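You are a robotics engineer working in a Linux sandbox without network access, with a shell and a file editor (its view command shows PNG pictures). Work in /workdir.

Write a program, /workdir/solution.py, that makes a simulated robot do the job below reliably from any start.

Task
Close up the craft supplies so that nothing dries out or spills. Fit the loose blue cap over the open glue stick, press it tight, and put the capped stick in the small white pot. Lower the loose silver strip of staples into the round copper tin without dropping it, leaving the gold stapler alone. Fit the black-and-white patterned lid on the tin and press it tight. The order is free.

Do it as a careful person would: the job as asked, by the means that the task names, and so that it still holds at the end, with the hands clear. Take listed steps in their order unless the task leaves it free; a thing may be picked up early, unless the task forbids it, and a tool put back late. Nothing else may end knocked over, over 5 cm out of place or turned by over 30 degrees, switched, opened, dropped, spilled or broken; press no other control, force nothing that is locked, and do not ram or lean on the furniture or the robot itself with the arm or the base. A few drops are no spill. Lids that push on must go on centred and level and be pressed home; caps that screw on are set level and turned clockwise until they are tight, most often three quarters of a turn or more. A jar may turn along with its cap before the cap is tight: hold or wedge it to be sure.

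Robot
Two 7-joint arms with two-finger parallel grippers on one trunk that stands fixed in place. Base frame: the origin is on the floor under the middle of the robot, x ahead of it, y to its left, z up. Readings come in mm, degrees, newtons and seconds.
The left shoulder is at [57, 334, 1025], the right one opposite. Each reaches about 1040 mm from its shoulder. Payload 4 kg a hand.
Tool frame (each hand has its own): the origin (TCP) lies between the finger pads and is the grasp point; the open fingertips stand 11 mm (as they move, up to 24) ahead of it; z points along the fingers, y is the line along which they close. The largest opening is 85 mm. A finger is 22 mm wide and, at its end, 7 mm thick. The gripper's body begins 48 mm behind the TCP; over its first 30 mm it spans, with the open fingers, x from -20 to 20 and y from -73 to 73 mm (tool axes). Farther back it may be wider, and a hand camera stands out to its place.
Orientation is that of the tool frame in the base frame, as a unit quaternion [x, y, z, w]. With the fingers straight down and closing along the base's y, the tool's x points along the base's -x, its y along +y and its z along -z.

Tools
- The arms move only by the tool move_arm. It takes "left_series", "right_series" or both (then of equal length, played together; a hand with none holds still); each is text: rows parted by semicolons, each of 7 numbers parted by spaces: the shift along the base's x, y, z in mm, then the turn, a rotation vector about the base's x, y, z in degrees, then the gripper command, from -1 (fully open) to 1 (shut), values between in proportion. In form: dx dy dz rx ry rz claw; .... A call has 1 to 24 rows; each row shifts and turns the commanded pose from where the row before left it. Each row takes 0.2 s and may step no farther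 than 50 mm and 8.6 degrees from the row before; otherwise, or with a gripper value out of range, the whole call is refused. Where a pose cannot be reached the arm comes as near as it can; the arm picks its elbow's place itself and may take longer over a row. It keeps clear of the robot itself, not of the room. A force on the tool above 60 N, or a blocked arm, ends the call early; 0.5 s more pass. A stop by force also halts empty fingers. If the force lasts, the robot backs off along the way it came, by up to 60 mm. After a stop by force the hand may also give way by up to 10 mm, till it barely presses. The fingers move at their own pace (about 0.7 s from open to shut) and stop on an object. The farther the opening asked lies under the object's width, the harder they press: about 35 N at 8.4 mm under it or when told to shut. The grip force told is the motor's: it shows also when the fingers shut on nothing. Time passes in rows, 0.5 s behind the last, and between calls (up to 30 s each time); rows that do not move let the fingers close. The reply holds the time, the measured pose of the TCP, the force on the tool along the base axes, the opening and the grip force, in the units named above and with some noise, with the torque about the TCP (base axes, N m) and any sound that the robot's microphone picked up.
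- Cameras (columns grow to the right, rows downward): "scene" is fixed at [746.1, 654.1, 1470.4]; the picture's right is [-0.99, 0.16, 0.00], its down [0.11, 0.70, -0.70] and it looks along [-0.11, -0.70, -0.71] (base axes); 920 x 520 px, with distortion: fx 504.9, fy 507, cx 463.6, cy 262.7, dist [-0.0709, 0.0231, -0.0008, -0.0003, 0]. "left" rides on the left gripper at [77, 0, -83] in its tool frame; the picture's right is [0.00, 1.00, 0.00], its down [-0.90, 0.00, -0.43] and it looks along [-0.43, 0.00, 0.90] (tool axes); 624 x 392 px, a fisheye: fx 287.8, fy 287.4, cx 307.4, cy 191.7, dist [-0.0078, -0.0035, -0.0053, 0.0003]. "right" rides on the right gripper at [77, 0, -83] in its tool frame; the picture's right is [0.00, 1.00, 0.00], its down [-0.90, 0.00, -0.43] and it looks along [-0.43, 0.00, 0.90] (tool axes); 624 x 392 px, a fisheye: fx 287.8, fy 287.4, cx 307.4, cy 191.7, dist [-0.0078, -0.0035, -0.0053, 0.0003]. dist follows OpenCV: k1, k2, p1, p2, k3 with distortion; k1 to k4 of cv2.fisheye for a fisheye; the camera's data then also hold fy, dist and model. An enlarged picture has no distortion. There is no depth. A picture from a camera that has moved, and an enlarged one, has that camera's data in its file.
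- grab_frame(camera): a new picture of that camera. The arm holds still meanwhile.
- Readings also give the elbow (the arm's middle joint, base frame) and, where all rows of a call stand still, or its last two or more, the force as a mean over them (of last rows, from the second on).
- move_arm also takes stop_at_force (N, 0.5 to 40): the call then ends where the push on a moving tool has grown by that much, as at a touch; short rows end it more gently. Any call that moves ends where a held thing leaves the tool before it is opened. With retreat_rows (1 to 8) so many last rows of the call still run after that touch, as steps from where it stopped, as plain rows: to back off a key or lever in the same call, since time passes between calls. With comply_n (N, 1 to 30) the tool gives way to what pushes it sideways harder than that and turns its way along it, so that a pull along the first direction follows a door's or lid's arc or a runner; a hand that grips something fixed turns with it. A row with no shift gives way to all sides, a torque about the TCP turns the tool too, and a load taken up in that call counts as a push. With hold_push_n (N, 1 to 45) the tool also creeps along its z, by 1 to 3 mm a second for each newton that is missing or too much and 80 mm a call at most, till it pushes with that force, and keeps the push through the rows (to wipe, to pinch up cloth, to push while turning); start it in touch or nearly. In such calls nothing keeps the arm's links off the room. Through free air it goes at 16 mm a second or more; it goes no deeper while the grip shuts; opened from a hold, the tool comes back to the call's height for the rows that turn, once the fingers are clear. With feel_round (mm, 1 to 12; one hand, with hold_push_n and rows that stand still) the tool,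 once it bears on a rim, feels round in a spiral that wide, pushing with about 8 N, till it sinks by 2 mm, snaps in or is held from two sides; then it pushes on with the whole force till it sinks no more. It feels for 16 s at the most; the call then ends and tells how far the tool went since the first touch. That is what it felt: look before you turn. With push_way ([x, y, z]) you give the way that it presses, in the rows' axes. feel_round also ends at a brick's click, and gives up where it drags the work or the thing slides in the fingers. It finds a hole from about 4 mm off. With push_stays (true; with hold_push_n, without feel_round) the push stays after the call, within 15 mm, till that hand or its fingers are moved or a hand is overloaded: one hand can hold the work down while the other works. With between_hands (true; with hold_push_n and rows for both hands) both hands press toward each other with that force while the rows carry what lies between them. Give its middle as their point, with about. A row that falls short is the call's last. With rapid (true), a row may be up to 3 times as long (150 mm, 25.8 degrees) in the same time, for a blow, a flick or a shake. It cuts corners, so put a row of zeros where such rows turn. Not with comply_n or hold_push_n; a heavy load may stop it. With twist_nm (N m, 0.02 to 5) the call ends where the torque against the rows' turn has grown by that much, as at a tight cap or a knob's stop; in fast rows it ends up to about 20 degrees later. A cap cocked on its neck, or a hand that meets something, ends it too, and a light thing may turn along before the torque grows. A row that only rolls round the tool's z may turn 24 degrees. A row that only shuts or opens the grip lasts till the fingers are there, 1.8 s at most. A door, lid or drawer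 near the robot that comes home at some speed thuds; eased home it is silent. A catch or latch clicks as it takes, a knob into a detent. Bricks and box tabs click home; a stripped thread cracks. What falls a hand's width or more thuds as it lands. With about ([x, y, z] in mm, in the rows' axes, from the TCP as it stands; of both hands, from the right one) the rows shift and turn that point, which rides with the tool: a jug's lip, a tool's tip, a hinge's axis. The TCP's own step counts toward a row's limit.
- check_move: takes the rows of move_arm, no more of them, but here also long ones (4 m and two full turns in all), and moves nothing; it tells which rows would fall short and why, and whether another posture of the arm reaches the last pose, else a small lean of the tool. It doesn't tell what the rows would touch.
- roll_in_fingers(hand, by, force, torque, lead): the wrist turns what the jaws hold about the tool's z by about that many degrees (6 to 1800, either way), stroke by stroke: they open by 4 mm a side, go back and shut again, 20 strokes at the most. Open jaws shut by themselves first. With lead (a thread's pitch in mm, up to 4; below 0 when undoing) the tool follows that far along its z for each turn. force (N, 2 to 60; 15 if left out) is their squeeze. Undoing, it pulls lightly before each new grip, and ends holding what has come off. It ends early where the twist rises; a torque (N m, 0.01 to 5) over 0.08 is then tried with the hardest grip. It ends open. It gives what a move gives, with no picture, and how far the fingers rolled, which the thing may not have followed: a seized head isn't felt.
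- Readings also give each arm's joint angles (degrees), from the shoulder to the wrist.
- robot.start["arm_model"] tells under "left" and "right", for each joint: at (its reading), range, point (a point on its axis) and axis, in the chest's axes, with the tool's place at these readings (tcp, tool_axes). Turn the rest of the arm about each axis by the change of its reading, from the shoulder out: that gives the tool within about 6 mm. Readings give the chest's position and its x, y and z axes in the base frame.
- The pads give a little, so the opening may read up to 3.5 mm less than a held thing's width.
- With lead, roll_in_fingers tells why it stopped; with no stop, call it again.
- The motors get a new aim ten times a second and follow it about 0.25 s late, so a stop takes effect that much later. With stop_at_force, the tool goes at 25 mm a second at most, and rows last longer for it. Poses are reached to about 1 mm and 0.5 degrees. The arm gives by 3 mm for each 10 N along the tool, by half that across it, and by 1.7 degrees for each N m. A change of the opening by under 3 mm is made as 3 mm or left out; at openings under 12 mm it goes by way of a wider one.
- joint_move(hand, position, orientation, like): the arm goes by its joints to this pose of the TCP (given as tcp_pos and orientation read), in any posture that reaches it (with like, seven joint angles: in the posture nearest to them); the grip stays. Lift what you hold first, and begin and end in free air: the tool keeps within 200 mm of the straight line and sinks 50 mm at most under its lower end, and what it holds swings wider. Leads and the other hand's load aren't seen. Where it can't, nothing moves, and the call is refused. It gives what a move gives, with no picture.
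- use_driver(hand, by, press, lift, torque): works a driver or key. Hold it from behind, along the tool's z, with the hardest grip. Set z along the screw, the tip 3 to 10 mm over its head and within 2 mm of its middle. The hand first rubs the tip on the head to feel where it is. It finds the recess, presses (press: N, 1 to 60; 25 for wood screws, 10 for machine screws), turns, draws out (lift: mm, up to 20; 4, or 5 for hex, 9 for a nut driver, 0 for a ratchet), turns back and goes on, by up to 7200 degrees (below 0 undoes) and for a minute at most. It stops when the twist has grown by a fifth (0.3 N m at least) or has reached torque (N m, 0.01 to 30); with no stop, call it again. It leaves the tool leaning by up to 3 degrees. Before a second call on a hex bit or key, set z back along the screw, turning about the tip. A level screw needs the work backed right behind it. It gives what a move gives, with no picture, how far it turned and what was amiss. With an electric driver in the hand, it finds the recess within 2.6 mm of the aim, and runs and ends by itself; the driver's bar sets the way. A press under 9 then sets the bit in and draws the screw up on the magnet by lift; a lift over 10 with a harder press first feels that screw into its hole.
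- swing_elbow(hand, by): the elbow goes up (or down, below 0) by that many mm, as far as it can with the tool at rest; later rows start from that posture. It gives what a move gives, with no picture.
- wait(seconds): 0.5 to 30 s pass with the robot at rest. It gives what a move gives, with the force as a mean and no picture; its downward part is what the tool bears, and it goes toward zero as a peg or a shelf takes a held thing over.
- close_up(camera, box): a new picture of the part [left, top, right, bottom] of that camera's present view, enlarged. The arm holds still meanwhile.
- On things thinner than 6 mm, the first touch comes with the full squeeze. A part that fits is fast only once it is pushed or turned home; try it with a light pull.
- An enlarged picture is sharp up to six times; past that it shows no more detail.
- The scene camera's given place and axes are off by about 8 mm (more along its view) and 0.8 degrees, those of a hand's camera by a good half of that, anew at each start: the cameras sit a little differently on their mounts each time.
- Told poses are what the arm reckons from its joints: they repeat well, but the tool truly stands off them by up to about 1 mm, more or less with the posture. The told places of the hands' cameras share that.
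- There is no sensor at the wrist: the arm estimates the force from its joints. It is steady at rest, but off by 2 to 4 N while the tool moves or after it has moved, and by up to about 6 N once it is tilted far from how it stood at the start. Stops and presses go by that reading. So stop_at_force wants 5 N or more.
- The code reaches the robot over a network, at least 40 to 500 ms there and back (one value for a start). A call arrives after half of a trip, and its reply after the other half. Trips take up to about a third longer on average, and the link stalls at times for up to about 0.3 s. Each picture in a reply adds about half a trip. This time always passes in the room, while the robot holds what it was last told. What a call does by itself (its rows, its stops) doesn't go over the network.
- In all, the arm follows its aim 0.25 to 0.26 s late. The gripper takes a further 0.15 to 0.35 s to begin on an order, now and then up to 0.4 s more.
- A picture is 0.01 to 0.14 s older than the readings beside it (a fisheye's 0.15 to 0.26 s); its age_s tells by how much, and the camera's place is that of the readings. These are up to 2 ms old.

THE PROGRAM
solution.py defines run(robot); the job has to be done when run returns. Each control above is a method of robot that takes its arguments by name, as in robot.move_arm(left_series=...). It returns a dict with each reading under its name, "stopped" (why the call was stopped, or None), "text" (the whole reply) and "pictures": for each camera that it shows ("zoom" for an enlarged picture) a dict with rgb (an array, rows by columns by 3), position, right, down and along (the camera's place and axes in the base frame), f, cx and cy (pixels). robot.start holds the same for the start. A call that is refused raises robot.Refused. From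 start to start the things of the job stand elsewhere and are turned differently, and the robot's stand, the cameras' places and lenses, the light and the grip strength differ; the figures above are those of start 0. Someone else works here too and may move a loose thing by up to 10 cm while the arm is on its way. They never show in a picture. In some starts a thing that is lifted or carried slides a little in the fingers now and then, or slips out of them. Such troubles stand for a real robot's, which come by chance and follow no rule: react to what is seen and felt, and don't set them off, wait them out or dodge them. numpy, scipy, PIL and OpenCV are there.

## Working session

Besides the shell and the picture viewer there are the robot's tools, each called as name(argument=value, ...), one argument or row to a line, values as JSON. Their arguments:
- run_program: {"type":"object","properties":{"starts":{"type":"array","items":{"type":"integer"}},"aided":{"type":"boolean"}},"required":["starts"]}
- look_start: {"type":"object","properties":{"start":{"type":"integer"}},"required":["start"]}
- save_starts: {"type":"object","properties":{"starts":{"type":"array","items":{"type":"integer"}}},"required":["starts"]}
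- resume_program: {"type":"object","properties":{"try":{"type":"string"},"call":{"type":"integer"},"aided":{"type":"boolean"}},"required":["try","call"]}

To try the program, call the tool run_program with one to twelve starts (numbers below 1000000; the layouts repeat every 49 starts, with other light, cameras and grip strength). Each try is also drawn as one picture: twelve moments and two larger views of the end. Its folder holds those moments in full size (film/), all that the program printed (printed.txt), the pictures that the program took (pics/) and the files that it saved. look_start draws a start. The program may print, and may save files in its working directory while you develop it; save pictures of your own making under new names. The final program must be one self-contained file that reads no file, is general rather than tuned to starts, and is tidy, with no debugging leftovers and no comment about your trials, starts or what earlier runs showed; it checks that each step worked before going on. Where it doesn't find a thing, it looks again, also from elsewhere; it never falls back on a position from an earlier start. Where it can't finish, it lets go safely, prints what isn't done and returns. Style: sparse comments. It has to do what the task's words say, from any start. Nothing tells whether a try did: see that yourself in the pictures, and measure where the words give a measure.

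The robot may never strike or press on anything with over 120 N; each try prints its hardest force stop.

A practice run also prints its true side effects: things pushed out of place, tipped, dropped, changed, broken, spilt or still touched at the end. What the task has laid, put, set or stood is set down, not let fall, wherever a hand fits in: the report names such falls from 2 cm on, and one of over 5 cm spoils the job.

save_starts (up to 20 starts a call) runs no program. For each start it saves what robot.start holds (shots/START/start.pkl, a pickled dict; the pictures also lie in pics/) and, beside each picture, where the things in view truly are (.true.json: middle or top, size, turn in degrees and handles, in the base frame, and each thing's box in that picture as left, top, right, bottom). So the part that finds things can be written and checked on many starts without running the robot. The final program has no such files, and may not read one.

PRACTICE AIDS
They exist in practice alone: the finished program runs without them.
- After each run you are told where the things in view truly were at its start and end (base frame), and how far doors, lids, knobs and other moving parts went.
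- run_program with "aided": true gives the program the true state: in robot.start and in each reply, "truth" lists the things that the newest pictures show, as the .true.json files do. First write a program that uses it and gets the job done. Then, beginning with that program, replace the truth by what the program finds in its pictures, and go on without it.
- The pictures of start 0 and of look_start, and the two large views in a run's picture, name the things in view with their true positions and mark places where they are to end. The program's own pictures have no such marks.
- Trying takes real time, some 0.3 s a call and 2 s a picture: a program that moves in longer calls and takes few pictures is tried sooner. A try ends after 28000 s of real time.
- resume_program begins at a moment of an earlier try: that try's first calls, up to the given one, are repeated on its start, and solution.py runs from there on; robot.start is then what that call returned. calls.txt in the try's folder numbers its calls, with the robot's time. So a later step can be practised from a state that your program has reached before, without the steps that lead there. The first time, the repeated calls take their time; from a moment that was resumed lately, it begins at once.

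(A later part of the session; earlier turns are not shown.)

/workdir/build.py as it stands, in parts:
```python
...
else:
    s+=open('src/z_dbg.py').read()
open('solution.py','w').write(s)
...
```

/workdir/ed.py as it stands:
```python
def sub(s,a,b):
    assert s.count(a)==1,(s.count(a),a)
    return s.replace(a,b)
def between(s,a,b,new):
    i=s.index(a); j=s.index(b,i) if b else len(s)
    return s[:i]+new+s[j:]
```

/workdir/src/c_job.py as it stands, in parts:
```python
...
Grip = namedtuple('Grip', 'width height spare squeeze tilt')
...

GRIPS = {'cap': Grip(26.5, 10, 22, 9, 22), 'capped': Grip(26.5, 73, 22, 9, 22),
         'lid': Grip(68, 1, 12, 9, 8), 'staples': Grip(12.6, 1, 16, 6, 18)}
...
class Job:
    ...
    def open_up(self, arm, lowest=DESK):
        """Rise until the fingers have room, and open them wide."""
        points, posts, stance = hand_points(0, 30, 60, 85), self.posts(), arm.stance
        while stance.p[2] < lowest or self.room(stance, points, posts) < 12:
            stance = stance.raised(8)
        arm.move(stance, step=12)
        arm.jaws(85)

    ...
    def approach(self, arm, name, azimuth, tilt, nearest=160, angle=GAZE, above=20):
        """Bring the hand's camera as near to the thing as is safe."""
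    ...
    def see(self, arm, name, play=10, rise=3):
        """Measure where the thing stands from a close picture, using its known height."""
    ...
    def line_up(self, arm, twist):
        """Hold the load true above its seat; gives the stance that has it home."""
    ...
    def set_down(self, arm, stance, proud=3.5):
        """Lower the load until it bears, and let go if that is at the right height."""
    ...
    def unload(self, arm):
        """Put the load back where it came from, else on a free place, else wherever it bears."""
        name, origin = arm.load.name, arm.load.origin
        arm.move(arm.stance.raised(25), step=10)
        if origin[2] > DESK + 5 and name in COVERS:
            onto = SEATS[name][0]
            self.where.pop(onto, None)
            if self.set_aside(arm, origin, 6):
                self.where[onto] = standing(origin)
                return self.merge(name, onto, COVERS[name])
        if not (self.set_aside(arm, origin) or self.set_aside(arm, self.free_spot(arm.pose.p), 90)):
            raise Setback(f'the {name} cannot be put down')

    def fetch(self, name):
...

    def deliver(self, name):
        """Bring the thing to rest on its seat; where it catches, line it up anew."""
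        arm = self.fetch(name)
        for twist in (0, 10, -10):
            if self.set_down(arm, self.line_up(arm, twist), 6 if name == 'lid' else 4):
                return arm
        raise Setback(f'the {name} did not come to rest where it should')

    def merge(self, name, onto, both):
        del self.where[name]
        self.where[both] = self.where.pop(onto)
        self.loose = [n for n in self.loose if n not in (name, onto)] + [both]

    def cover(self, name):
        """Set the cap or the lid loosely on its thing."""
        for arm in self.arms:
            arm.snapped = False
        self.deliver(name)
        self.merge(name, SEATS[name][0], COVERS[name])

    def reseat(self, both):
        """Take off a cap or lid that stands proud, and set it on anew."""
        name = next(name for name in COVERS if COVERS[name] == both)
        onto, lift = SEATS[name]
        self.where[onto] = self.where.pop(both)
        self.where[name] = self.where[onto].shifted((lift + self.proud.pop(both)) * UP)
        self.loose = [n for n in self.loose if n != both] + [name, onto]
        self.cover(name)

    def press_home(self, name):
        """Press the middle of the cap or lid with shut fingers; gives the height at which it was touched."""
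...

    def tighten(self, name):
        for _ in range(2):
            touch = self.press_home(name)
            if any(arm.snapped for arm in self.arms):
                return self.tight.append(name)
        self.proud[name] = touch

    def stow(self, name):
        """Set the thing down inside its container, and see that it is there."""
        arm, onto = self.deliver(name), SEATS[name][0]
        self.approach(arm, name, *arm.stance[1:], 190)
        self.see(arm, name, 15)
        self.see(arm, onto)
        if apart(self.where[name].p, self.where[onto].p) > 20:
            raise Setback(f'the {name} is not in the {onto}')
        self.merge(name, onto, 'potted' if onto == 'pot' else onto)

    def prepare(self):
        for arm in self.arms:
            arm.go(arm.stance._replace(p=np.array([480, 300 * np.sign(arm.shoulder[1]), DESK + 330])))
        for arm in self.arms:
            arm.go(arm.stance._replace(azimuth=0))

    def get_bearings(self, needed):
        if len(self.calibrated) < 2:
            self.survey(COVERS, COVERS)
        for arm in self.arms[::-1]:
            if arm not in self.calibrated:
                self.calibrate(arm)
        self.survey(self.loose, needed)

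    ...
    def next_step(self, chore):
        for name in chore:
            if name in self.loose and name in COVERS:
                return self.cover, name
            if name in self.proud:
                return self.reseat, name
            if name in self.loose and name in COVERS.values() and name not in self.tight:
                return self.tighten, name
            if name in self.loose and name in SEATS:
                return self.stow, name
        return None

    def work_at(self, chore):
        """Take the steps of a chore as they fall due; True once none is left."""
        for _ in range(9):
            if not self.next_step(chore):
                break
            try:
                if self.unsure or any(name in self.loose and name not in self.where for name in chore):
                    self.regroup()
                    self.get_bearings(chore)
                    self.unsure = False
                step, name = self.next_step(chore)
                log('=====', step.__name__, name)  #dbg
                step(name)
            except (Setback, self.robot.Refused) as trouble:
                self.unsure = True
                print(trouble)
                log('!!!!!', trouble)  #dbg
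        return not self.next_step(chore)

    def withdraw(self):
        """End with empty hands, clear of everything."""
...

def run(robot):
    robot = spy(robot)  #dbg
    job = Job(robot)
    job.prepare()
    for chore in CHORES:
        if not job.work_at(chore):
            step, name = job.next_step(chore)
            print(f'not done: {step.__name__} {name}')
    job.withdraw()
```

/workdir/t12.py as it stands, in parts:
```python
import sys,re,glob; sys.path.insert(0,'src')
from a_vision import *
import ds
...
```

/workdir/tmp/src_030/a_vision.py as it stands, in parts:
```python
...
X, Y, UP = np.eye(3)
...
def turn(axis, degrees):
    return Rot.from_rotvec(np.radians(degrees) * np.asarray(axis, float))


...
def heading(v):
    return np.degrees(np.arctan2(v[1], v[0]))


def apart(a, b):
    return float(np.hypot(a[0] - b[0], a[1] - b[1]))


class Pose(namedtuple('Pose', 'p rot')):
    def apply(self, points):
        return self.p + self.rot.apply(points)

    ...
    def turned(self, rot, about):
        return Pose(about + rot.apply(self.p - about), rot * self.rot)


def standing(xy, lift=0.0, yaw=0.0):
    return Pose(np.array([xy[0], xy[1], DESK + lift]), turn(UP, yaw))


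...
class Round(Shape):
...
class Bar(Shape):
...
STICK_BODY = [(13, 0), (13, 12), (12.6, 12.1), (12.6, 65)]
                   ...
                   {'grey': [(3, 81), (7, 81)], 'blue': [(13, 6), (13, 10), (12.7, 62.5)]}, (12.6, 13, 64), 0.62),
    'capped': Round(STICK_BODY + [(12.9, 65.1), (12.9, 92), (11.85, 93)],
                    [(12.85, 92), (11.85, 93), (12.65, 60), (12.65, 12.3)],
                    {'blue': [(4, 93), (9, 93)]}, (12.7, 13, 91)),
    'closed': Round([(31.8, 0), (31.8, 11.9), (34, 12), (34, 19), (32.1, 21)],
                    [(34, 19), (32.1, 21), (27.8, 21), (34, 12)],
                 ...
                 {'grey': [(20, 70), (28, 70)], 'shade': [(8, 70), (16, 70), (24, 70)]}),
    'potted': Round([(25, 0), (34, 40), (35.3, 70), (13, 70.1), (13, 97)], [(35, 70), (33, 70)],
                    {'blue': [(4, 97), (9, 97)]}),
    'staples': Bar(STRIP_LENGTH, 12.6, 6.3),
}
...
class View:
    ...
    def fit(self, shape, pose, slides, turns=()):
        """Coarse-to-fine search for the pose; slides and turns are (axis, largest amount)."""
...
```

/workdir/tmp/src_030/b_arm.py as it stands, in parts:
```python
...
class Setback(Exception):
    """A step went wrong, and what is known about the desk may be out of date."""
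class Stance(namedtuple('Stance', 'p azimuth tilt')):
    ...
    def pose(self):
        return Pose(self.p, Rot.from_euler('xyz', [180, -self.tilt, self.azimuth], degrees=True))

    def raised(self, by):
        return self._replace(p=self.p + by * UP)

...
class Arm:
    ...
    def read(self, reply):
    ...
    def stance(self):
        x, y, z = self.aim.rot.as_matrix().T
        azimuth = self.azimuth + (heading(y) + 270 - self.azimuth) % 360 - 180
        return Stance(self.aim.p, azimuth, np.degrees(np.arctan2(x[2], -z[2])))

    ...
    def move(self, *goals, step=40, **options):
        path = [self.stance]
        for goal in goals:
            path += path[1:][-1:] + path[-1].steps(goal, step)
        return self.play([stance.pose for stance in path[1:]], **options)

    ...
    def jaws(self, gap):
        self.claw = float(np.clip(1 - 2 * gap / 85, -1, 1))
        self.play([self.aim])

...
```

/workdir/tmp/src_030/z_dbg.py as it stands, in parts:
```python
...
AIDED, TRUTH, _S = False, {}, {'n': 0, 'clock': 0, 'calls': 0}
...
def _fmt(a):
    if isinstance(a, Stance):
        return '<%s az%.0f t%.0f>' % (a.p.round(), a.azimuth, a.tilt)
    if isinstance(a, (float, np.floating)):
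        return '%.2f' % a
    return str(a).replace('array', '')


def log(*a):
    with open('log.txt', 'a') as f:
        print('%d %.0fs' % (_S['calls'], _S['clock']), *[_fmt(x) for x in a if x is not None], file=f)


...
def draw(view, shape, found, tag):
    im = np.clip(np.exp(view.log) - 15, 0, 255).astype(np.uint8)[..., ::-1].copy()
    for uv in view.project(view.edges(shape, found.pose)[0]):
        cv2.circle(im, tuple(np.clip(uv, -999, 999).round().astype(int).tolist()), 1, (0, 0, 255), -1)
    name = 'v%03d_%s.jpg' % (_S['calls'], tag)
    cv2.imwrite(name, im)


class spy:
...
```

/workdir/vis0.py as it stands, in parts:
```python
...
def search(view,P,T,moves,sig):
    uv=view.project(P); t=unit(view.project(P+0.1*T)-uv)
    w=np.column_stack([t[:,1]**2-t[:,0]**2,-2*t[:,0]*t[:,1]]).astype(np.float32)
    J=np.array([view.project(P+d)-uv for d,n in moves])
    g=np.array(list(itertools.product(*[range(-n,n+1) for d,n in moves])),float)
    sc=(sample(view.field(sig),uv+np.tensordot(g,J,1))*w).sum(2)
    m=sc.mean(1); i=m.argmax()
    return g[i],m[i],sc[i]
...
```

```bash
cd /workdir && cp -r src tmp/src_032 && python3 - <<'E'
from ed import *
import re
for f in ('a_vision','b_arm','c_job','z_dbg'):
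    s=open(f'src/{f}.py').read()
    for a,b in (("'staples'","'strip'"),("'capped'","'capped stick'"),("'closed'","'closed tin'"),("'potted'","'filled pot'")):
        s=s.replace(a,b)
    open(f'src/{f}.py','w').write(s)

s=open('src/z_dbg.py').read()
s=sub(s,"return str(a).replace('array', '')","return str(a).replace('array', '').replace('capped stick', 'capped').replace('closed tin', 'closed').replace('strip', 'staples')")
s=sub(s,"name = 'v%03d_%s.jpg' % (_S['calls'], tag)","name = 'v%03d_%s.jpg' % (_S['calls'], tag.split()[0])")
open('src/z_dbg.py','w').write(s)

s=open('src/a_vision.py').read()
s=between(s,"    'capped stick': Round(","    'strip': Bar(","""    'capped stick': Round(STICK_BODY + [(12.9, 65.1), (12.9, 92), (11.85, 93)],
                          [(12.85, 92), (11.85, 93), (12.65, 60), (12.65, 12.3)],
                          {'blue': [(4, 93), (9, 93)]}, (12.7, 13, 91)),
    'closed tin': Round([(31.8, 0), (31.8, 11.9), (34, 12), (34, 19), (32.1, 21)],
                        [(34, 19), (32.1, 21), (27.8, 21), (34, 12)],
                        {'copper': [(30.5, 21)], 'pattern': [(8, 21), (14, 21), (19, 21), (24, 21)]}),
    'pot': Round([(25, 0), (34, 40), (35.3, 70)], [(35, 70), (33, 70)],
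                 {'grey': [(20, 70), (28, 70)], 'shade': [(8, 70), (16, 70), (24, 70)]}),
    'filled pot': Round([(25, 0), (34, 40), (35.3, 70), (13, 70.1), (13, 97)], [(35, 70), (33, 70)],
                        {'blue': [(4, 97), (9, 97)]}),
""")
open('src/a_vision.py','w').write(s)
E
cat ed.py; sed -n '/^SHAPES/,/^}/p' src/a_vision.py; head -c 1500 runs/032_start64/calls.txt; grep -c . runs/032_start64/calls.txt; grep -i 'snap' runs/032_start64/calls.txt | head -3
```

```text
def sub(s,a,b):
    assert s.count(a)==1,(s.count(a),a)
    return s.replace(a,b)
def between(s,a,b,new):
    i=s.index(a); j=s.index(b,i) if b else len(s)
    return s[:i]+new+s[j:]
SHAPES = {
    'lid': Round([(34, 0), (34, 7), (32.1, 9)], [(34, 7), (32.1, 9), (27.8, 9), (34, 0)],
                 {'copper': [(30.5, 9)], 'pattern': [(8, 9), (14, 9), (19, 9), (24, 9)]}),
    'tin': Round([(31.8, 0), (31.8, 16)], [(31.8, 16), (31.15, 16), (31.8, 0)],
                 {'copper': [(16, 16), (22, 16), (28, 16)]}),
    'cap': Round([(12.9, 0), (12.9, 27), (11.85, 28)], [(12.85, 27), (11.85, 28), (12.9, 0)],
                 {'blue': [(4, 28), (9, 28)]}, (12.9, 1, 26)),
    'stick': Round(STICK_BODY + [(10.85, 65.1), (10.85, 73), (9.5, 73.1), (9.5, 79.5), (8.5, 81)],
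                   [(9.5, 79.5), (10.85, 73), (12.6, 65), (12.65, 60), (12.65, 12.3), (13, 0)],
                   {'grey': [(3, 81), (7, 81)], 'blue': [(13, 6), (13, 10), (12.7, 62.5)]}, (12.6, 13, 64), 0.62),
    'capped stick': Round(STICK_BODY + [(12.9, 65.1), (12.9, 92), (11.85, 93)],
                          [(12.85, 92), (11.85, 93), (12.65, 60), (12.65, 12.3)],
                          {'blue': [(4, 93), (9, 93)]}, (12.7, 13, 91)),
    'closed tin': Round([(31.8, 0), (31.8, 11.9), (34, 12), (34, 19), (32.1, 21)],
                        [(34, 19), (32.1, 21), (27.8, 21), (34, 12)],
                        {'copper': [(30.5, 21)], 'pattern': [(8, 21), (14, 21), (19, 21), (24, 21)]}),
    'pot': Round([(25, 0), (34, 40), (35.3, 70)], [(35, 70), (33, 70)],
                 {'grey': [(20, 70), (28, 70)], 'shade': [(8, 70), (16, 70), (24, 70)]}),
    'filled pot': Round([(25, 0), (34, 40), (35.3, 70), (13, 70.1), (13, 97)], [(35, 70), (33, 70)],
                        {'blue': [(4, 97), (9, 97)]}),
    'strip': Bar(STRIP_LENGTH, 12.6, 6.3),
}
1 2.2 s move_arm
2 3.6 s move_arm
3 9.9 s move_arm
4 10.9 s move_arm
5 16.6 s move_arm
6 18.2 s move_arm
7 20.9 s move_arm
8 22.2 s wait
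9 22.5 s close_up
10 25.6 s move_arm
11 26.9 s wait
12 27.2 s close_up
13 30.3 s move_arm
14 32.1 s move_arm
15 33.3 s wait
16 33.6 s close_up
17 36.7 s move_arm
18 37.9 s wait
19 38.2 s close_up
20 42.2 s move_arm
21 43.5 s wait
22 43.8 s close_up
23 47.1 s move_arm
24 48.4 s wait
25 48.6 s close_up
26 50.6 s move_arm
27 51.8 s wait
28 52.1 s close_up
29 54.8 s move_arm
30 56.1 s wait
31 56.3 s close_up
32 58.8 s move_arm
33 60.1 s wait
34 60.3 s close_up
35 62.4 s move_arm
36 63.7 s wait
37 63.9 s close_up
38 68.8 s move_arm
39 71.8 s move_arm
40 73.1 s wait
41 73.3 s close_up
42 75.9 s move_arm
43 77.2 s wait
44 77.5 s close_up
45 79.4 s move_arm
46 80.7 s wait
47 81.0 s close_up
48 83.3 s move_arm
49 84.5 s wait
50 84.8 s close_up
51 87.4 s move_arm
52 88.7 s wait
53 89.0 s close_up
54 91.0 s move_arm
55 92.2 s wait
56 92.5 s close_up
57 97.6 s move_arm
58 98.9 s wait
59 99.3 s close_up
60 102.4 s move_arm
61 103.7 s wait
62 103.9 s close_up
63 106.8 s move_arm
64 110.1 s joint_move
65 112.7 s move_arm
66 114.0 s wait
67 114.2 s close_up
68 116.6 s move_arm
69 117.8 s wait
70 118.1 s close_up
71 130.0 s check_move
72 133.0 s move_arm
73 134.3 s wait
74 134.6 s close_up
75 135.2 s check_move
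76 137.0 s move_arm
77 138.3 s wait
78 138.5 s close_up
79 139.2 s check_move
80 141.5 s move_arm
81 143.7 s move_arm
82 145.0 s wait
83 145.3 s clos316
```

```bash
cd /workdir && python3 - <<'E'
from ed import *
s=open('src/c_job.py').read()
s=between(s,"GRIPS = {","TILTS =","""GRIPS = {'cap': Grip(26.5, 10, 22, 9, 22), 'capped stick': Grip(26.5, 73, 22, 9, 22),
         'lid': Grip(68, 1, 12, 9, 8), 'strip': Grip(12.6, 1, 16, 6, 18)}
SEATS = {'cap': ('stick', 66), 'capped stick': ('pot', 4), 'strip': ('tin', 4), 'lid': ('tin', 12)}
COVERS = {'cap': 'capped stick', 'lid': 'closed tin'}
CHORES = {'cap the glue stick and put it in the pot': ('cap', 'capped stick', 'stick', 'pot'),
          'put the staples in the tin and close it': ('strip', 'lid', 'closed tin', 'tin')}
""")
s=between(s,"    def deliver(self, name):","    def merge(",'''    def confirm(self, arm, name):
        """See that the thing lies on or in what takes it."""
        onto = SEATS[name][0]
        self.approach(arm, name, *arm.stance[1:], 190)
        self.see(arm, name, 15)
        if name not in COVERS:
            self.see(arm, onto)
        if apart(self.where[name].p, self.where[onto].p) > 20:
            raise Setback(f'the {name} has missed the {onto}')

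    def deliver(self, name):
        """Bring the thing to rest on its seat; where it catches, line it up anew."""
        arm = self.fetch(name)
        local = arm.load.local
        try:
            for twist in (0, 10, -10):
                if self.set_down(arm, self.line_up(arm, twist), 6 if name == 'lid' else 4):
                    return arm
        except Setback as trouble:
            last, seat = arm.pose * local, self.seat(name)[0]
            if arm.load or apart(last.p, seat) > 20:
                raise
            # It left the fingers right over its seat, so it may lie there.
            print(trouble)
            self.where[name] = Pose(seat, turn(UP, heading(last.rot.apply(X))))
            self.open_up(arm)
            self.confirm(arm, name)
            return arm
        raise Setback(f'the {name} did not come to rest where it should')

''')
s=sub(s,"    def cover(self, name):","    def fit_on(self, name):")
s=sub(s,"        self.cover(name)\n","        self.fit_on(name)\n")
s=sub(s,"return self.cover, name","return self.fit_on, name")
s=between(s,"    def tighten(self, name):","    def prepare(",'''    def tighten(self, name):
        for _ in range(2):
            touch = self.press_home(name)
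            if any(arm.snapped for arm in self.arms):
                self.tight.append(name)
                return
        self.proud[name] = touch

    def stow(self, name):
        """Set the thing down inside its container."""
        onto = SEATS[name][0]
        self.confirm(self.deliver(name), name)
        self.merge(name, onto, 'filled pot' if onto == 'pot' else onto)

    # ---- order of work

''')
s=sub(s,"""                self.where[onto] = standing(origin)
                return self.merge(name, onto, COVERS[name])
""","""                self.where[onto] = standing(origin)
                self.merge(name, onto, COVERS[name])
                return
""")
s=sub(s,"""    def prepare(self):
        for arm""","""    def prepare(self):
        \"\"\"Turn both hands so that their cameras face the desk.\"\"\"
        for arm""")
s=sub(s,"""    def get_bearings(self, needed):
        if len(self.calibrated) < 2:
""","""    def get_bearings(self, needed):
        if not self.views:
            self.prepare()
        if len(self.calibrated) < 2:
""")
s=sub(s,"""            except (Setback, self.robot.Refused) as trouble:
                self.unsure = True
""","""            except Exception as trouble:
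                self.unsure = True
""")
s=sub(s,"log('!!!!!', trouble)  #dbg","log('!!!!!', trouble if isinstance(trouble, Setback) else __import__('traceback').format_exc())  #dbg")
s=between(s,"def run(robot):",None,'''def run(robot):
    robot = spy(robot)  #dbg
    job = Job(robot)
    for words, chore in CHORES.items():
        if job.work_at(chore):
            print(f'Done: {words}.')
        else:
            step, name = job.next_step(chore)
            print(f'Not done: {words}; could not {step.__name__.replace("_", " ")} the {name}.')
    job.withdraw()
''')
open('src/c_job.py','w').write(s)
E
sed -n '/def withdraw/,$p' src/c_job.py; cat tmp/p1.py mk.py
```

```text
    def withdraw(self):
        """End with empty hands, clear of everything."""
        for _ in range(3):
            try:
                self.regroup()
                for arm in self.arms:
                    self.park(arm)
                return
            except (Setback, self.robot.Refused) as trouble:
                print(trouble)


def run(robot):
    robot = spy(robot)  #dbg
    job = Job(robot)
    for words, chore in CHORES.items():
        if job.work_at(chore):
            print(f'Done: {words}.')
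        else:
            step, name = job.next_step(chore)
            print(f'Not done: {words}; could not {step.__name__.replace("_", " ")} the {name}.')
    job.withdraw()


def run(robot):
    job = resumed(robot, ([-0.16, 6.59, 9.52, 0.12, -0.05, 0.08], [-4.4, -3.89, 2.28, 0.21, -0.21, -0.28]),
                  dict(closed=(823, 420), potted=(908, -36)), ['closed', 'potted'])
    arm = job.arms[0]
    top = job.where['closed'].p + 21 * UP
    for out in (22, 0):
        stance = bringing([-11, 0, fingertip(0)], top + out * turn(UP, -48).apply(X), 7, 20)
        arm.jaws(0)
        job.travel(arm, stance.raised(20))
        touch = arm.lower(stance.raised(-10), 5) - 10
        log('touch', touch)
        arm.press(stance.p[2] - 5)
        print(out, touch, arm.snapped)
        if arm.snapped: break
    print(open('log.txt').read())
import sys
s=''.join(open(f'src/{n}.py').read() for n in ('a_vision','b_arm','c_job','z_dbg'))
open('solution.py','w').write(s+open(sys.argv[1]).read())
```

```bash
cd /workdir && cat > tmp/slip.py <<'E'

_run = run
def _lose(arm):
    load, arm.load = arm.load, None
    arm.jaws(load.width + 12)
    arm.aim = arm.pose
    log('LOST', load.name)
    raise Setback(f'the {load.name} slipped out')

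def run(robot):
    mode = int(robot.start['left_tcp_pos'][0] * 10) % 2
    done = set()
    take, set_down = Job.take, Job.set_down
    def take2(self, name, point, onto):
        arm = take(self, name, point, onto)
        if arm and name not in done:
            done.add(name); _lose(arm)
        return arm
    def set_down2(self, arm, stance, proud=3.5):
        if arm.load.name not in done:
            done.add(arm.load.name)
            if arm.load.name == 'capped stick':
                arm.move(stance.raised(25), step=10)
            _lose(arm)
        return set_down(self, arm, stance, proud)
    print('mode', mode)
    if mode: Job.take = take2
    else: Job.set_down = set_down2
    _run(robot)
E
python3 mk.py tmp/slip.py; python3 - <<'E'
import pickle,glob
for f in sorted(glob.glob('/workdir/shots/*/start.pkl'))[:60]:
    d=pickle.load(open(f,'rb')); print(f.split('/')[-2],int(d['left_tcp_pos'][0]*10)%2,end=' | ')
E
```

```text
0 1 | 1 1 | 10 0 | 11 0 | 12 0 | 13 1 | 14 1 | 15 1 | 16 0 | 17 1 | 18 1 | 19 1 | 2 0 | 20 1 | 21 0 | 22 0 | 23 0 | 24 0 | 25 1 | 26 1 | 27 0 | 28 1 | 29 1 | 3 0 | 30 0 | 31 0 | 32 1 | 33 0 | 34 1 | 35 1 | 36 1 | 37 0 | 38 1 | 39 0 | 4 0 | 40 1 | 41 0 | 42 1 | 43 0 | 44 0 | 45 0 | 46 0 | 47 1 | 48 0 | 5 0 | 6 0 | 7 0 | 8 1 | 9 1 | 
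```

run_program(
  starts=[1,9,13,2,10,11],
  aided=true,
)

```text
start 1: the program ran to its end; ended at 1090 s after 681 calls; force stops 0; side effects: none; picture: runs/033_start1/film.png
truly, at the start (base frame, mm): glue stick middle [646.0, 12.0, 790.0], turned 63.0 degrees; white cup top [813.0, -38.0, 754.0], turned -168.0 degrees; staple strip middle [741.0, -105.0, 753.0], turned -17.0 degrees; copper tin top [660.0, 434.0, 751.0], turned 140.0 degrees; round copper tin middle [660.0, 434.0, 758.0], turned 140.0 degrees; patterned tin lid middle [660.0, 224.0, 754.0], turned -90.0 degrees; glue cap middle [780.0, -190.0, 764.0], turned -90.0 degrees
truly, at the end (base frame, mm): glue stick middle [696.0, -81.0, 763.0], turned 123.0 degrees; white cup top [813.0, -38.0, 754.0], turned -168.0 degrees; staple strip middle [662.0, 433.0, 757.0], turned 9.0 degrees; copper tin top [662.0, 435.0, 751.0], turned 140.0 degrees; round copper tin middle [662.0, 435.0, 758.0], turned 140.0 degrees; patterned tin lid middle [662.0, 435.0, 765.0], turned -72.0 degrees
truly, parts that move: bead page marker turns from -100 (shut) to 100 (open) degrees: 0.4 at the start, 0.4 to 0.4 on the way, 0.4 at the end; bead page marker turns from -100 (shut) to 100 (open) degrees: 0.4 at the start, 0.4 to 0.4 on the way, 0.4 at the end
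mode 1
the cap slipped out
the capped stick slipped out
cannot find: capped stick
cannot find: capped stick
cannot find: capped stick
cannot find: capped stick
cannot find: capped stick
Not done: cap the glue stick and put it in the pot; could not stow the capped stick.
something is in the way beside the strip
the strip slipped out
something is in the way beside the strip
the lid slipped out
Done: put the staples in the tin and close it.

start 9: the program ran to its end; ended at 1058 s after 658 calls; force stops 0; side effects: none; picture: runs/033_start9/film.png
truly, at the start (base frame, mm): glue stick middle [640.0, -208.0, 790.0], turned -31.0 degrees; white cup top [805.0, -95.0, 754.0], turned 45.0 degrees; staple strip middle [712.0, 171.0, 753.0], turned -65.0 degrees; copper tin top [840.0, 174.0, 751.0], turned 148.0 degrees; round copper tin middle [840.0, 174.0, 758.0], turned 148.0 degrees
truly, at the end (base frame, mm): glue stick middle [640.0, -208.0, 790.0], turned -31.0 degrees; white cup top [805.0, -95.0, 754.0], turned 45.0 degrees; staple strip middle [841.0, 174.0, 757.0], turned -12.0 degrees; copper tin top [842.0, 173.0, 751.0], turned 148.0 degrees; round copper tin middle [842.0, 173.0, 758.0], turned 148.0 degrees
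truly, parts that move: bead page marker turns from -100 (shut) to 100 (open) degrees: 0.4 at the start, 0.4 to 0.4 on the way, 0.4 at the end; bead page marker turns from -100 (shut) to 100 (open) degrees: 0.4 at the start, 0.4 to 0.4 on the way, 0.4 at the end; squared page turns from 0 (shut) to 180 (open) degrees: 180 at the start, 180 to 180 on the way, 180 at the end; journal front cover turns from 0 (shut) to 180 (open) degrees: 180 at the start, 180 to 180 on the way, 180 at the end
mode 1
the cap slipped out
cannot find: cap
cannot find: cap
cannot find: cap
cannot find: cap
cannot find: cap
cannot find: cap
cannot find: cap
cannot find: cap
Not done: cap the glue stick and put it in the pot; could not fit on the cap.
the strip is not where it was
the strip slipped out
the lid slipped out
Done: put the staples in the tin and close it.

start 13: the program ran to its end; ended at 607 s after 416 calls; force stops 0; side effects: none; picture: runs/033_start13/film.png
truly, at the start (base frame, mm): glue stick middle [770.0, 94.0, 790.0], turned 137.0 degrees; white cup top [644.0, -48.0, 754.0], turned -81.0 degrees; staple strip middle [674.0, 222.0, 753.0], turned 162.0 degrees; copper tin top [634.0, 343.0, 751.0], turned 153.0 degrees; round copper tin middle [634.0, 343.0, 758.0], turned 153.0 degrees; patterned tin lid middle [660.0, 159.0, 754.0], turned -90.0 degrees; small white pot middle [644.0, -48.0, 785.0], turned -81.0 degrees
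truly, at the end (base frame, mm): glue stick middle [644.0, -48.0, 794.0], turned 128.0 degrees; white cup top [644.0, -48.0, 754.0], turned -81.0 degrees; staple strip middle [636.0, 342.0, 757.0], turned 179.0 degrees; copper tin top [636.0, 342.0, 751.0], turned 152.0 degrees; round copper tin middle [636.0, 342.0, 758.0], turned 152.0 degrees; patterned tin lid middle [636.0, 342.0, 765.0], turned -78.0 degrees
truly, parts that move: squared page turns from 0 (shut) to 180 (open) degrees: 180 at the start, 180 to 180 on the way, 180 at the end; checked page turns from 0 (shut) to 180 (open) degrees: -0 at the start, -0 to -0 on the way, -0 at the end; bead page marker turns from -100 (shut) to 100 (open) degrees: 0.4 at the start, 0.4 to 0.4 on the way, 0.4 at the end; bead page marker turns from -100 (shut) to 100 (open) degrees: 0.4 at the start, 0.4 to 0.4 on the way, 0.4 at the end; tea-stained page turns from 0 (shut) to 180 (open) degrees: -0 at the start, -0 to -0 on the way, -0 at the end; journal front cover turns from 0 (shut) to 180 (open) degrees: 180 at the start, 180 to 180 on the way, 180 at the end
mode 1
the cap slipped out
the capped stick slipped out
Done: cap the glue stick and put it in the pot.
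the strip slipped out
the lid slipped out
Done: put the staples in the tin and close it.

start 2: the program ran to its end; ended at 326 s after 272 calls; force stops 0; side effects: none; picture: runs/033_start2/film.png
truly, at the start (base frame, mm): glue stick middle [644.0, -17.0, 790.0], turned 153.0 degrees; white cup top [832.0, -22.0, 754.0], turned -76.0 degrees; staple strip middle [773.0, 229.0, 753.0], turned 164.0 degrees; copper tin top [701.0, 508.0, 751.0], turned 116.0 degrees; round copper tin middle [701.0, 508.0, 758.0], turned 116.0 degrees
truly, at the end (base frame, mm): glue stick middle [832.0, -22.0, 794.0], turned 148.0 degrees; white cup top [832.0, -22.0, 754.0], turned -76.0 degrees; staple strip middle [703.0, 507.0, 757.0], turned -160.0 degrees; copper tin top [703.0, 507.0, 751.0], turned 118.0 degrees; round copper tin middle [703.0, 507.0, 758.0], turned 118.0 degrees; patterned tin lid middle [703.0, 507.0, 765.0], turned -68.0 degrees
truly, parts that move: bead page marker turns from -100 (shut) to 100 (open) degrees: 0.4 at the start, 0.4 to 0.4 on the way, 0.4 at the end; bead page marker turns from -100 (shut) to 100 (open) degrees: 0.4 at the start, 0.4 to 0.4 on the way, 0.4 at the end; bead page marker turns from -100 (shut) to 100 (open) degrees: 0.4 at the start, 0.4 to 0.4 on the way, 0.4 at the end; journal front cover turns from 0 (shut) to 180 (open) degrees: 180 at the start, 180 to 180 on the way, 180 at the end; squared page turns from 0 (shut) to 180 (open) degrees: 180 at the start, 180 to 180 on the way, 180 at the end
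mode 0
the cap slipped out
the capped stick slipped out
Done: cap the glue stick and put it in the pot.
the strip slipped out
the lid slipped out
Done: put the staples in the tin and close it.

start 10: the program ran to its end; ended at 354 s after 272 calls; force stops 0; side effects: none; picture: runs/033_start10/film.png
truly, at the start (base frame, mm): glue stick middle [691.0, -378.0, 790.0], turned 102.0 degrees; staple strip middle [605.0, -128.0, 753.0], turned -150.0 degrees; copper tin top [588.0, 215.0, 751.0], turned 58.0 degrees; round copper tin middle [588.0, 215.0, 758.0], turned 58.0 degrees; patterned tin lid middle [610.0, 40.0, 754.0], turned -90.0 degrees; glue cap middle [730.0, -240.0, 764.0], turned -90.0 degrees; small white pot middle [724.0, -57.0, 785.0], turned 134.0 degrees
truly, at the end (base frame, mm): glue stick middle [729.0, -60.0, 794.0], turned 117.0 degrees; white cup top [724.0, -57.0, 754.0], turned 134.0 degrees; staple strip middle [589.0, 216.0, 757.0], turned -139.0 degrees; copper tin top [591.0, 214.0, 751.0], turned 59.0 degrees; round copper tin middle [591.0, 214.0, 758.0], turned 59.0 degrees; patterned tin lid middle [591.0, 214.0, 765.0], turned -74.0 degrees
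truly, parts that move: squared page turns from 0 (shut) to 180 (open) degrees: 180 at the start, 180 to 180 on the way, 180 at the end; journal front cover turns from 0 (shut) to 180 (open) degrees: 180 at the start, 180 to 180 on the way, 180 at the end; checked page turns from 0 (shut) to 180 (open) degrees: -0 at the start, -0 to -0 on the way, -0 at the end; bead page marker turns from -100 (shut) to 100 (open) degrees: 0.4 at the start, 0.4 to 0.4 on the way, 0.4 at the end
mode 0
the cap slipped out
the capped stick slipped out
Done: cap the glue stick and put it in the pot.
the strip slipped out
the lid slipped out
Done: put the staples in the tin and close it.

start 11: the program ran to its end; ended at 1024 s after 599 calls; force stops 0; side effects: none; picture: runs/033_start11/film.png
truly, at the start (base frame, mm): glue stick middle [693.0, -99.0, 790.0], turned 83.0 degrees; white cup top [646.0, 157.0, 754.0], turned -115.0 degrees; staple strip middle [752.0, 386.0, 753.0], turned -133.0 degrees; copper tin top [783.0, 263.0, 751.0], turned 68.0 degrees; round copper tin middle [783.0, 263.0, 758.0], turned 68.0 degrees; patterned tin lid middle [660.0, 275.0, 754.0], turned -90.0 degrees; small white pot middle [646.0, 157.0, 785.0], turned -115.0 degrees
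truly, at the end (base frame, mm): glue stick middle [648.0, 156.0, 794.0], turned 107.0 degrees; white cup top [646.0, 157.0, 754.0], turned -115.0 degrees; staple strip middle [783.0, 260.0, 757.0], turned -160.0 degrees; copper tin top [783.0, 263.0, 751.0], turned 68.0 degrees; round copper tin middle [783.0, 263.0, 758.0], turned 68.0 degrees; patterned tin lid middle [660.0, 275.0, 754.0], turned -90.0 degrees; glue cap middle [648.0, 156.0, 833.0], turned -54.0 degrees; small white pot middle [646.0, 157.0, 785.0], turned -115.0 degrees
truly, parts that move: bead page marker turns from -100 (shut) to 100 (open) degrees: 0.4 at the start, 0.4 to 0.4 on the way, 0.4 at the end; bead page marker turns from -100 (shut) to 100 (open) degrees: 0.4 at the start, 0.4 to 0.4 on the way, 0.4 at the end; bead page marker turns from -100 (shut) to 100 (open) degrees: 0.4 at the start, 0.4 to 0.4 on the way, 0.4 at the end; journal front cover turns from 0 (shut) to 180 (open) degrees: 180 at the start, 180 to 180 on the way, 180 at the end; squared page turns from 0 (shut) to 180 (open) degrees: 180 at the start, 180 to 180.1 on the way, 180 at the end; checked page turns from 0 (shut) to 180 (open) degrees: -0 at the start, -0.1 to -0 on the way, -0.1 at the end; tea-stained page turns from 0 (shut) to 180 (open) degrees: -0 at the start, -0 to -0 on the way, -0 at the end; blue page turns from 0 (shut) to 180 (open) degrees: -0 at the start, -0 to -0 on the way, -0 at the end
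mode 0
the cap slipped out
the capped stick slipped out
Done: cap the glue stick and put it in the pot.
the strip slipped out
the strip is not where it was
the strip is not where it was
the strip is not where it was
cannot find: strip
the strip is not where it was
cannot find: strip
the fingers missed the strip
the fingers missed the strip
the strip is not where it was
Not done: put the staples in the tin and close it; could not stow the strip.
```

```bash
cd /workdir && grep -v '  press' runs/033_start11/log.txt | sed -n '/LOST staples/,$p' | grep -v 'spot [ltp]' | cut -c1-170 | head -60; ls runs/033_start11 | grep -i 'strip' | head -20; grep -v '  press' runs/033_start1/log.txt | sed -n '/stow staples/,$p' | grep -v 'spot [ltp]' | cut -c1-170 | head -24
```

```text
193 276s LOST staples
198 282s see staples left 0.16 [783.8  254.49 754.  ] err[ 0.8 -5.5] tilt0 z[754.0, 760.0]
198 282s !!!!! the staples is not where it was
214 303s spot filled pot 0.74 [645. 158.] err[-1.   1.5] tilt0 z[750.0, 820.0]
228 334s spot staples 0.36 [1018.  231.] err[234.8 -28.5] tilt0 z[754.0, 760.0]
228 334s ===== stow staples
228 334s plan staples left 22.88 <[1004.  231.  775.] az1 t50> 12.60 <[768. 265. 779.] az-5 t50>
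233 350s review staples 0.35 err[235.  -27.4] tilt0 z[754.0, 760.0]
233 350s review filled pot 0.05 err[-1.2  0.9] tilt0 z[750.0, 820.0]
236 356s review staples 0.49 err[239.6 -36.7] tilt0 z[754.0, 760.0]
239 361s see staples left 0.58 [1020.67  223.74  750.  ] err[237.7 -36.3] tilt0 z[754.0, 760.0]
239 361s plan staples left 15.66 <[1005.  221.  774.] az9 t55> 12.60 <[639.  47. 774.] az5 t55>
243 364s review staples 0.50 err[239.7 -35.1] tilt0 z[754.0, 760.0]
246 369s see staples left 0.60 [1021.3   224.35  750.  ] err[238.3 -35.7] tilt0 z[754.0, 760.0]
246 369s plan staples left 14.82 <[1006.  224.  774.] az2 t55> 12.60 <[639.  47. 774.] az5 t55>
250 372s see staples left 0.49 [1020.35  224.42  750.  ] err[237.3 -35.6] tilt0 z[754.0, 760.0]
250 372s !!!!! the staples is not where it was
266 398s spot filled pot 0.74 [645. 157.] err[-0.5  0.2] tilt0 z[750.0, 820.0]
267 411s unwind right [ 48.7  -3.3  65.2 110.7  -3.7  51.4  18.9]
268 415s   -> [ 25.6  -1.2  43.4 110.4  -7.   51.4  21.4]
281 433s spot staples 0.34 [ 971. -105.] err[ 188. -365.] tilt0 z[754.0, 760.0]
281 433s ===== stow staples
281 433s plan staples right 19.63 <[ 960. -107.  776.] az12 t45> 12.60 <[773. 257. 780.] az39 t45>
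288 449s review staples 0.28 err[ 194.5 -373.1] tilt0 z[754.0, 760.0]
291 454s see staples right 0.32 [ 987.07 -115.18  750.  ] err[ 204.1 -375.2] tilt0 z[754.0, 760.0]
291 454s !!!!! the staples is not where it was
308 480s spot filled pot 0.73 [645. 159.] err[-0.9  1.8] tilt0 z[750.0, 820.0]
330 532s unwind left [ 44.4  -2.5  61.3 110.9  -4.8  51.   19.6]
331 537s   -> [  7.2  -0.6  24.7 110.   -6.9  51.4  21. ]
337 545s !!!!! cannot find: staples
351 571s spot filled pot 0.74 [645. 159.] err[-1.3  1.6] tilt0 z[750.0, 820.0]
351 571s spot staples 0.40 [1019.  232.] err[235.8 -28. ] tilt0 z[754.0, 760.0]
351 571s ===== stow staples
351 571s plan staples left 28.74 <[1005.  233.  775.] az-6 t50> 12.60 <[770. 266. 779.] az-5 t50>
356 588s review staples 0.50 err[238.8 -35.3] tilt0 z[754.0, 760.0]
356 588s review filled pot 0.06 err[-1.1  1.3] tilt0 z[750.0, 820.0]
359 594s review staples 0.50 err[239.3 -35.1] tilt0 z[754.0, 760.0]
362 599s see staples left 0.75 [1021.43  224.14  750.  ] err[238.4 -35.9] tilt0 z[754.0, 760.0]
362 599s plan staples left 20.89 <[1006.  223.  774.] az2 t55> 12.60 <[639.  47. 774.] az5 t55>
366 602s review staples 0.51 err[239.6 -35.3] tilt0 z[754.0, 760.0]
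369 607s see staples left 0.61 [1021.27  224.32  750.  ] err[238.3 -35.7] tilt0 z[754.0, 760.0]
369 607s plan staples left 20.82 <[1006.  224.  774.] az2 t55> 12.60 <[639.  47. 774.] az5 t55>
373 611s see staples left 0.48 [1020.46  224.5   750.  ] err[237.5 -35.5] tilt0 z[754.0, 760.0]
373 611s !!!!! the staples is not where it was
389 637s spot filled pot 0.73 [645. 158.] err[-0.9  1.5] tilt0 z[750.0, 820.0]
417 698s !!!!! cannot find: staples
425 717s unwind left [ 52.9  -4.1  68.9 110.9  -2.8  51.3  17.8]
426 722s   -> [  1.3  -0.3  18.9 109.6  -7.1  51.9  21. ]
432 729s spot filled pot 0.74 [646. 158.] err[-0.4  1. ] tilt0 z[750.0, 820.0]
433 741s unwind right [ 46.4  -2.9  63.7 110.4  -4.1  51.6  19.6]
434 745s   -> [  9.6  -0.5  27.4 109.9  -7.4  51.7  21.3]
447 764s spot staples 0.35 [1013.  233.] err[230.4 -27.4] tilt0 z[754.0, 760.0]
447 764s ===== stow staples
447 764s plan staples left 34.29 <[1000.  234.  775.] az-7 t50> 12.60 <[769. 266. 779.] az-5 t50>
452 779s review staples 0.52 err[238.5 -35.7] tilt0 z[754.0, 760.0]
452 779s review filled pot 0.00 err[-1.5  0.6] tilt0 z[750.0, 820.0]
455 784s review staples 0.49 err[238.5 -35.4] tilt0 z[754.0, 760.0]
458 790s see staples left 0.61 [1021.26  224.24  750.  ] err[238.3 -35.8] tilt0 z[754.0, 760.0]
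458 790s plan staples left 26.81 <[1006.  224.  774.] az2 t55> 12.60 <[640.  47. 774.] az5 t55>
462 793s review staples 0.51 err[239.4 -35.4] tilt0 z[754.0, 760.0]
v173_strip.jpg
v178_strip.jpg
v198_strip.jpg
v239_strip.jpg
v246_strip.jpg
v250_strip.jpg
v291_strip.jpg
v362_strip.jpg
v369_strip.jpg
v373_strip.jpg
v458_strip.jpg
v465_strip.jpg
v469_strip.jpg
v474_strip.jpg
v522_strip.jpg
v529_strip.jpg
v533_strip.jpg
v538_strip.jpg
v584_strip.jpg
v591_strip.jpg
420 702s ===== stow staples
420 702s plan staples left 6.91 <[ 737. -104.  778.] az-16 t30> 12.60 <[655. 436. 782.] az10 t30>
421 715s unwind right [ 48.4  -3.4  64.9 110.8  -3.5  51.4  18.9]
422 718s   -> [ 16.7  -1.   34.3 110.4  -6.8  51.3  21.1]
429 727s plan staples left 6.91 <[ 736. -103.  778.] az-16 t30> 12.60 <[655. 436. 782.] az10 t30>
433 731s see staples left 0.95 [ 740.49 -104.96  750.  ] err[-0.5  1. ] tilt0 z[750.0, 756.0]
433 731s plan staples left 6.91 <[ 735. -103.  778.] az-16 t30> 12.60 <[655. 436. 782.] az10 t30>
438 736s see staples left 0.99 [ 740.82 -105.11  750.  ] err[-0.2  0.9] tilt0 z[750.0, 756.0]
443 743s !!!!! something is in the way beside the staples
459 766s spot staples 0.69 [ 742. -105.] err[0.6 0.7] tilt0 z[750.0, 756.0]
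459 766s ===== stow staples
459 766s plan staples left 11.64 <[ 740. -104.  778.] az-30 t20> 12.60 <[658. 436. 782.] az10 t20>
467 788s plan staples left 11.51 <[ 739. -104.  778.] az-30 t20> 12.60 <[658. 436. 782.] az10 t20>
471 793s see staples left 1.00 [ 740.3  -105.52  750.  ] err[-0.7  0.5] tilt0 z[750.0, 756.0]
471 793s plan staples left 11.39 <[ 738. -104.  778.] az-30 t20> 12.60 <[658. 436. 782.] az10 t20>
476 798s see staples left 1.00 [ 740.42 -105.67  750.  ] err[-0.6  0.3] tilt0 z[750.0, 756.0]
483 807s grasp staples 12.80 [ 0.03  0.07 -0.01]
485 810s LOST staples
485 810s !!!!! the staples slipped out
495 827s unwind left [ 49.1  -2.6  66.1 110.6  -4.8  51.5  20.1]
496 831s   -> [ 17.9  -0.7  35.8 110.   -7.1  51.8  21.6]
502 838s spot staples 0.50 [ 739. -103.] err[-1.  -1.1] tilt0 z[750.0, 756.0]
502 838s ===== stow staples
502 838s plan staples left 11.42 <[ 730. -104.  777.] az3 t40> 12.60 <[651. 435. 781.] az10 t40>
```

```bash
cd /workdir && python3 - <<'E'
import cv2,numpy as np
ims=[cv2.resize(cv2.imread(f'runs/033_start11/{n}'),(480,480)) for n in ('v198_strip.jpg','v362_strip.jpg')]
cv2.imwrite('tmp/m.png',np.hstack(ims))
E
ls runs/033_start9/film; grep -h 'see staples' runs/0[23]*/log.txt | grep -v 'err\[[0-9]\{3\}' | awk '{print $6}' | sort -n | uniq -c | tr '\n' ';'
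```

```text
00_0s.png
01_37s.png
02_75s.png
03_123s.png
04_184s.png
05_262s.png
06_330s.png
07_466s.png
08_641s.png
09_797s.png
10_946s.png
11_1058s.png
     10 0.00;      1 0.02;      1 0.07;      1 0.09;      1 0.16;      1 0.32;      1 0.77;      1 0.79;      1 0.80;      1 0.83;      1 0.86;      2 0.92;      1 0.95;      3 0.96;      5 0.97;     10 0.98;     16 0.99;    196 1.00;
```

View /workdir/tmp/m.png

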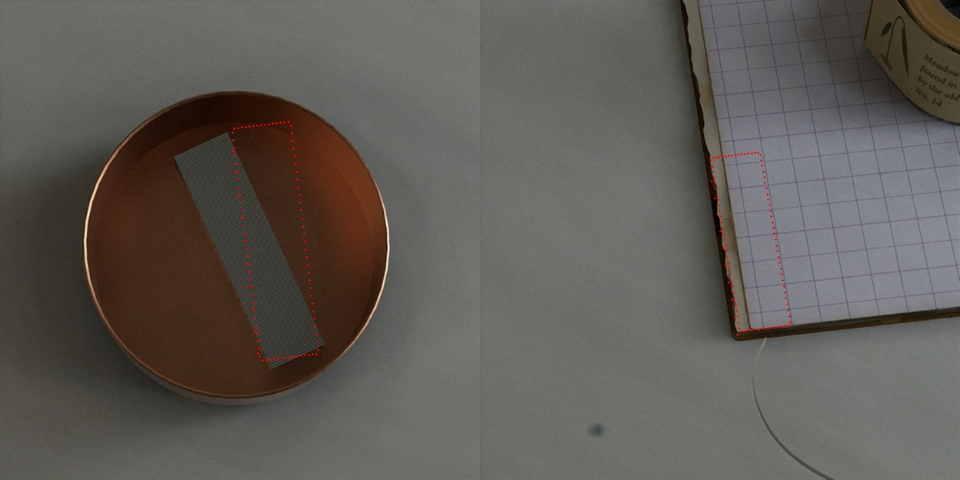

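```bash
cd /workdir && grep 'see staples' runs/0[23]*/log.txt | grep -v 'err\[[0-9]\{3\}' | awk '$6>0.3 && $6<0.9' | cut -c1-140; echo; python3 - <<'E'
import glob,re,numpy as np
for f in sorted(glob.glob('runs/0[123]*/log.txt')):
    for l in open(f):
        w=l.split()
        if len(w)>3 and w[2]=='held':
            v=np.array(re.search(r'\[(.*?)\]',l).group(1).split(),float)
            if np.abs(v[:3]).max()>3 or np.abs(v[3:5]).max(initial=0)>3: print(f[5:-8],l[:150].strip())
E
```

```text
runs/028_start28/log.txt:216 301s see staples right 0.77 [ 692.64 -126.85  750.  ] err[-0.4 -0.8] tilt0 z[750.0, 756.0]
runs/029_start42/log.txt:179 257s see staples left 0.80 [805.74 271.81 750.  ] err[-0.3  1.8] tilt0 z[750.0, 756.0]
runs/030_start32/log.txt:177 243s see staples left 0.79 [659.96 151.58 750.  ]
runs/030_start32/log.txt:182 248s see staples left 0.86 [660.22 151.64 750.  ]
runs/030_start38/log.txt:174 294s see staples left 0.83 [836.74 296.76 750.  ]
runs/033_start11/log.txt:291 454s see staples right 0.32 [ 987.07 -115.18  750.  ] err[ 204.1 -375.2] tilt0 z[754.0, 760.0]

011_start0 104 165s held cap 0.97 [-4.72 -1.71  0.72 -5.07  9.86  0.02] err[-4.9 -2.7] tilt0 z[846.0, 874.0]
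012_start0 210 292s held staples 0.91 [-0.94  0.06  3.48  0.    0.    0.  ] err[-1.  -0.6] tilt0 z[780.0, 786.0]
013_start3 143 241s held staples 0.75 [-0.1   0.38  7.88  0.    0.    0.  ] err[-0.  -2.3] tilt1 z[769.0, 776.0]
014_start9 195 261s held capped 0.96 [0.37 0.61 3.88 0.   0.   0.  ] err[-1.8  1.2] tilt0 z[899.0, 928.0]
029_start38 97 171s held cap 0.59 [0.46 2.81 5.87 0.   0.   0.  ] err[-0.8  2.6] tilt0 z[846.0, 874.0]
029_start38 111 192s held cap 0.96 [-1.61 -0.28 -6.02  0.    0.    0.  ] err[-2.4  1.8] tilt0 z[839.0, 867.0]
030_start32 342 419s held lid 0.80 [-0.25  0.47 -0.44  0.48 -4.07 -0.01]
```

```bash
cd /workdir && python3 - <<'E'
from ed import *
s=open('src/c_job.py').read()
s=sub(s,"""        found = view.fit(shape, pose, [(X, play), (Y, play), (ray, rise * (name != 'strip'))], shape.turns)
""","""        slides = [(X, play), (Y, play), (ray, rise * (name != 'strip'))]
        found = view.fit(shape, pose, slides, shape.turns)
        if found.score < 0.7 and shape.turns:
            fits = [view.fit(shape, pose.turned(turn(UP, yaw), pose.p), slides, shape.turns) for yaw in shape.yaws]
            found = max(fits, key=lambda sight: sight.score)
""")
open('src/c_job.py','w').write(s)
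E
python3 mk.py tmp/slip.py
```

```text
(no output)
```

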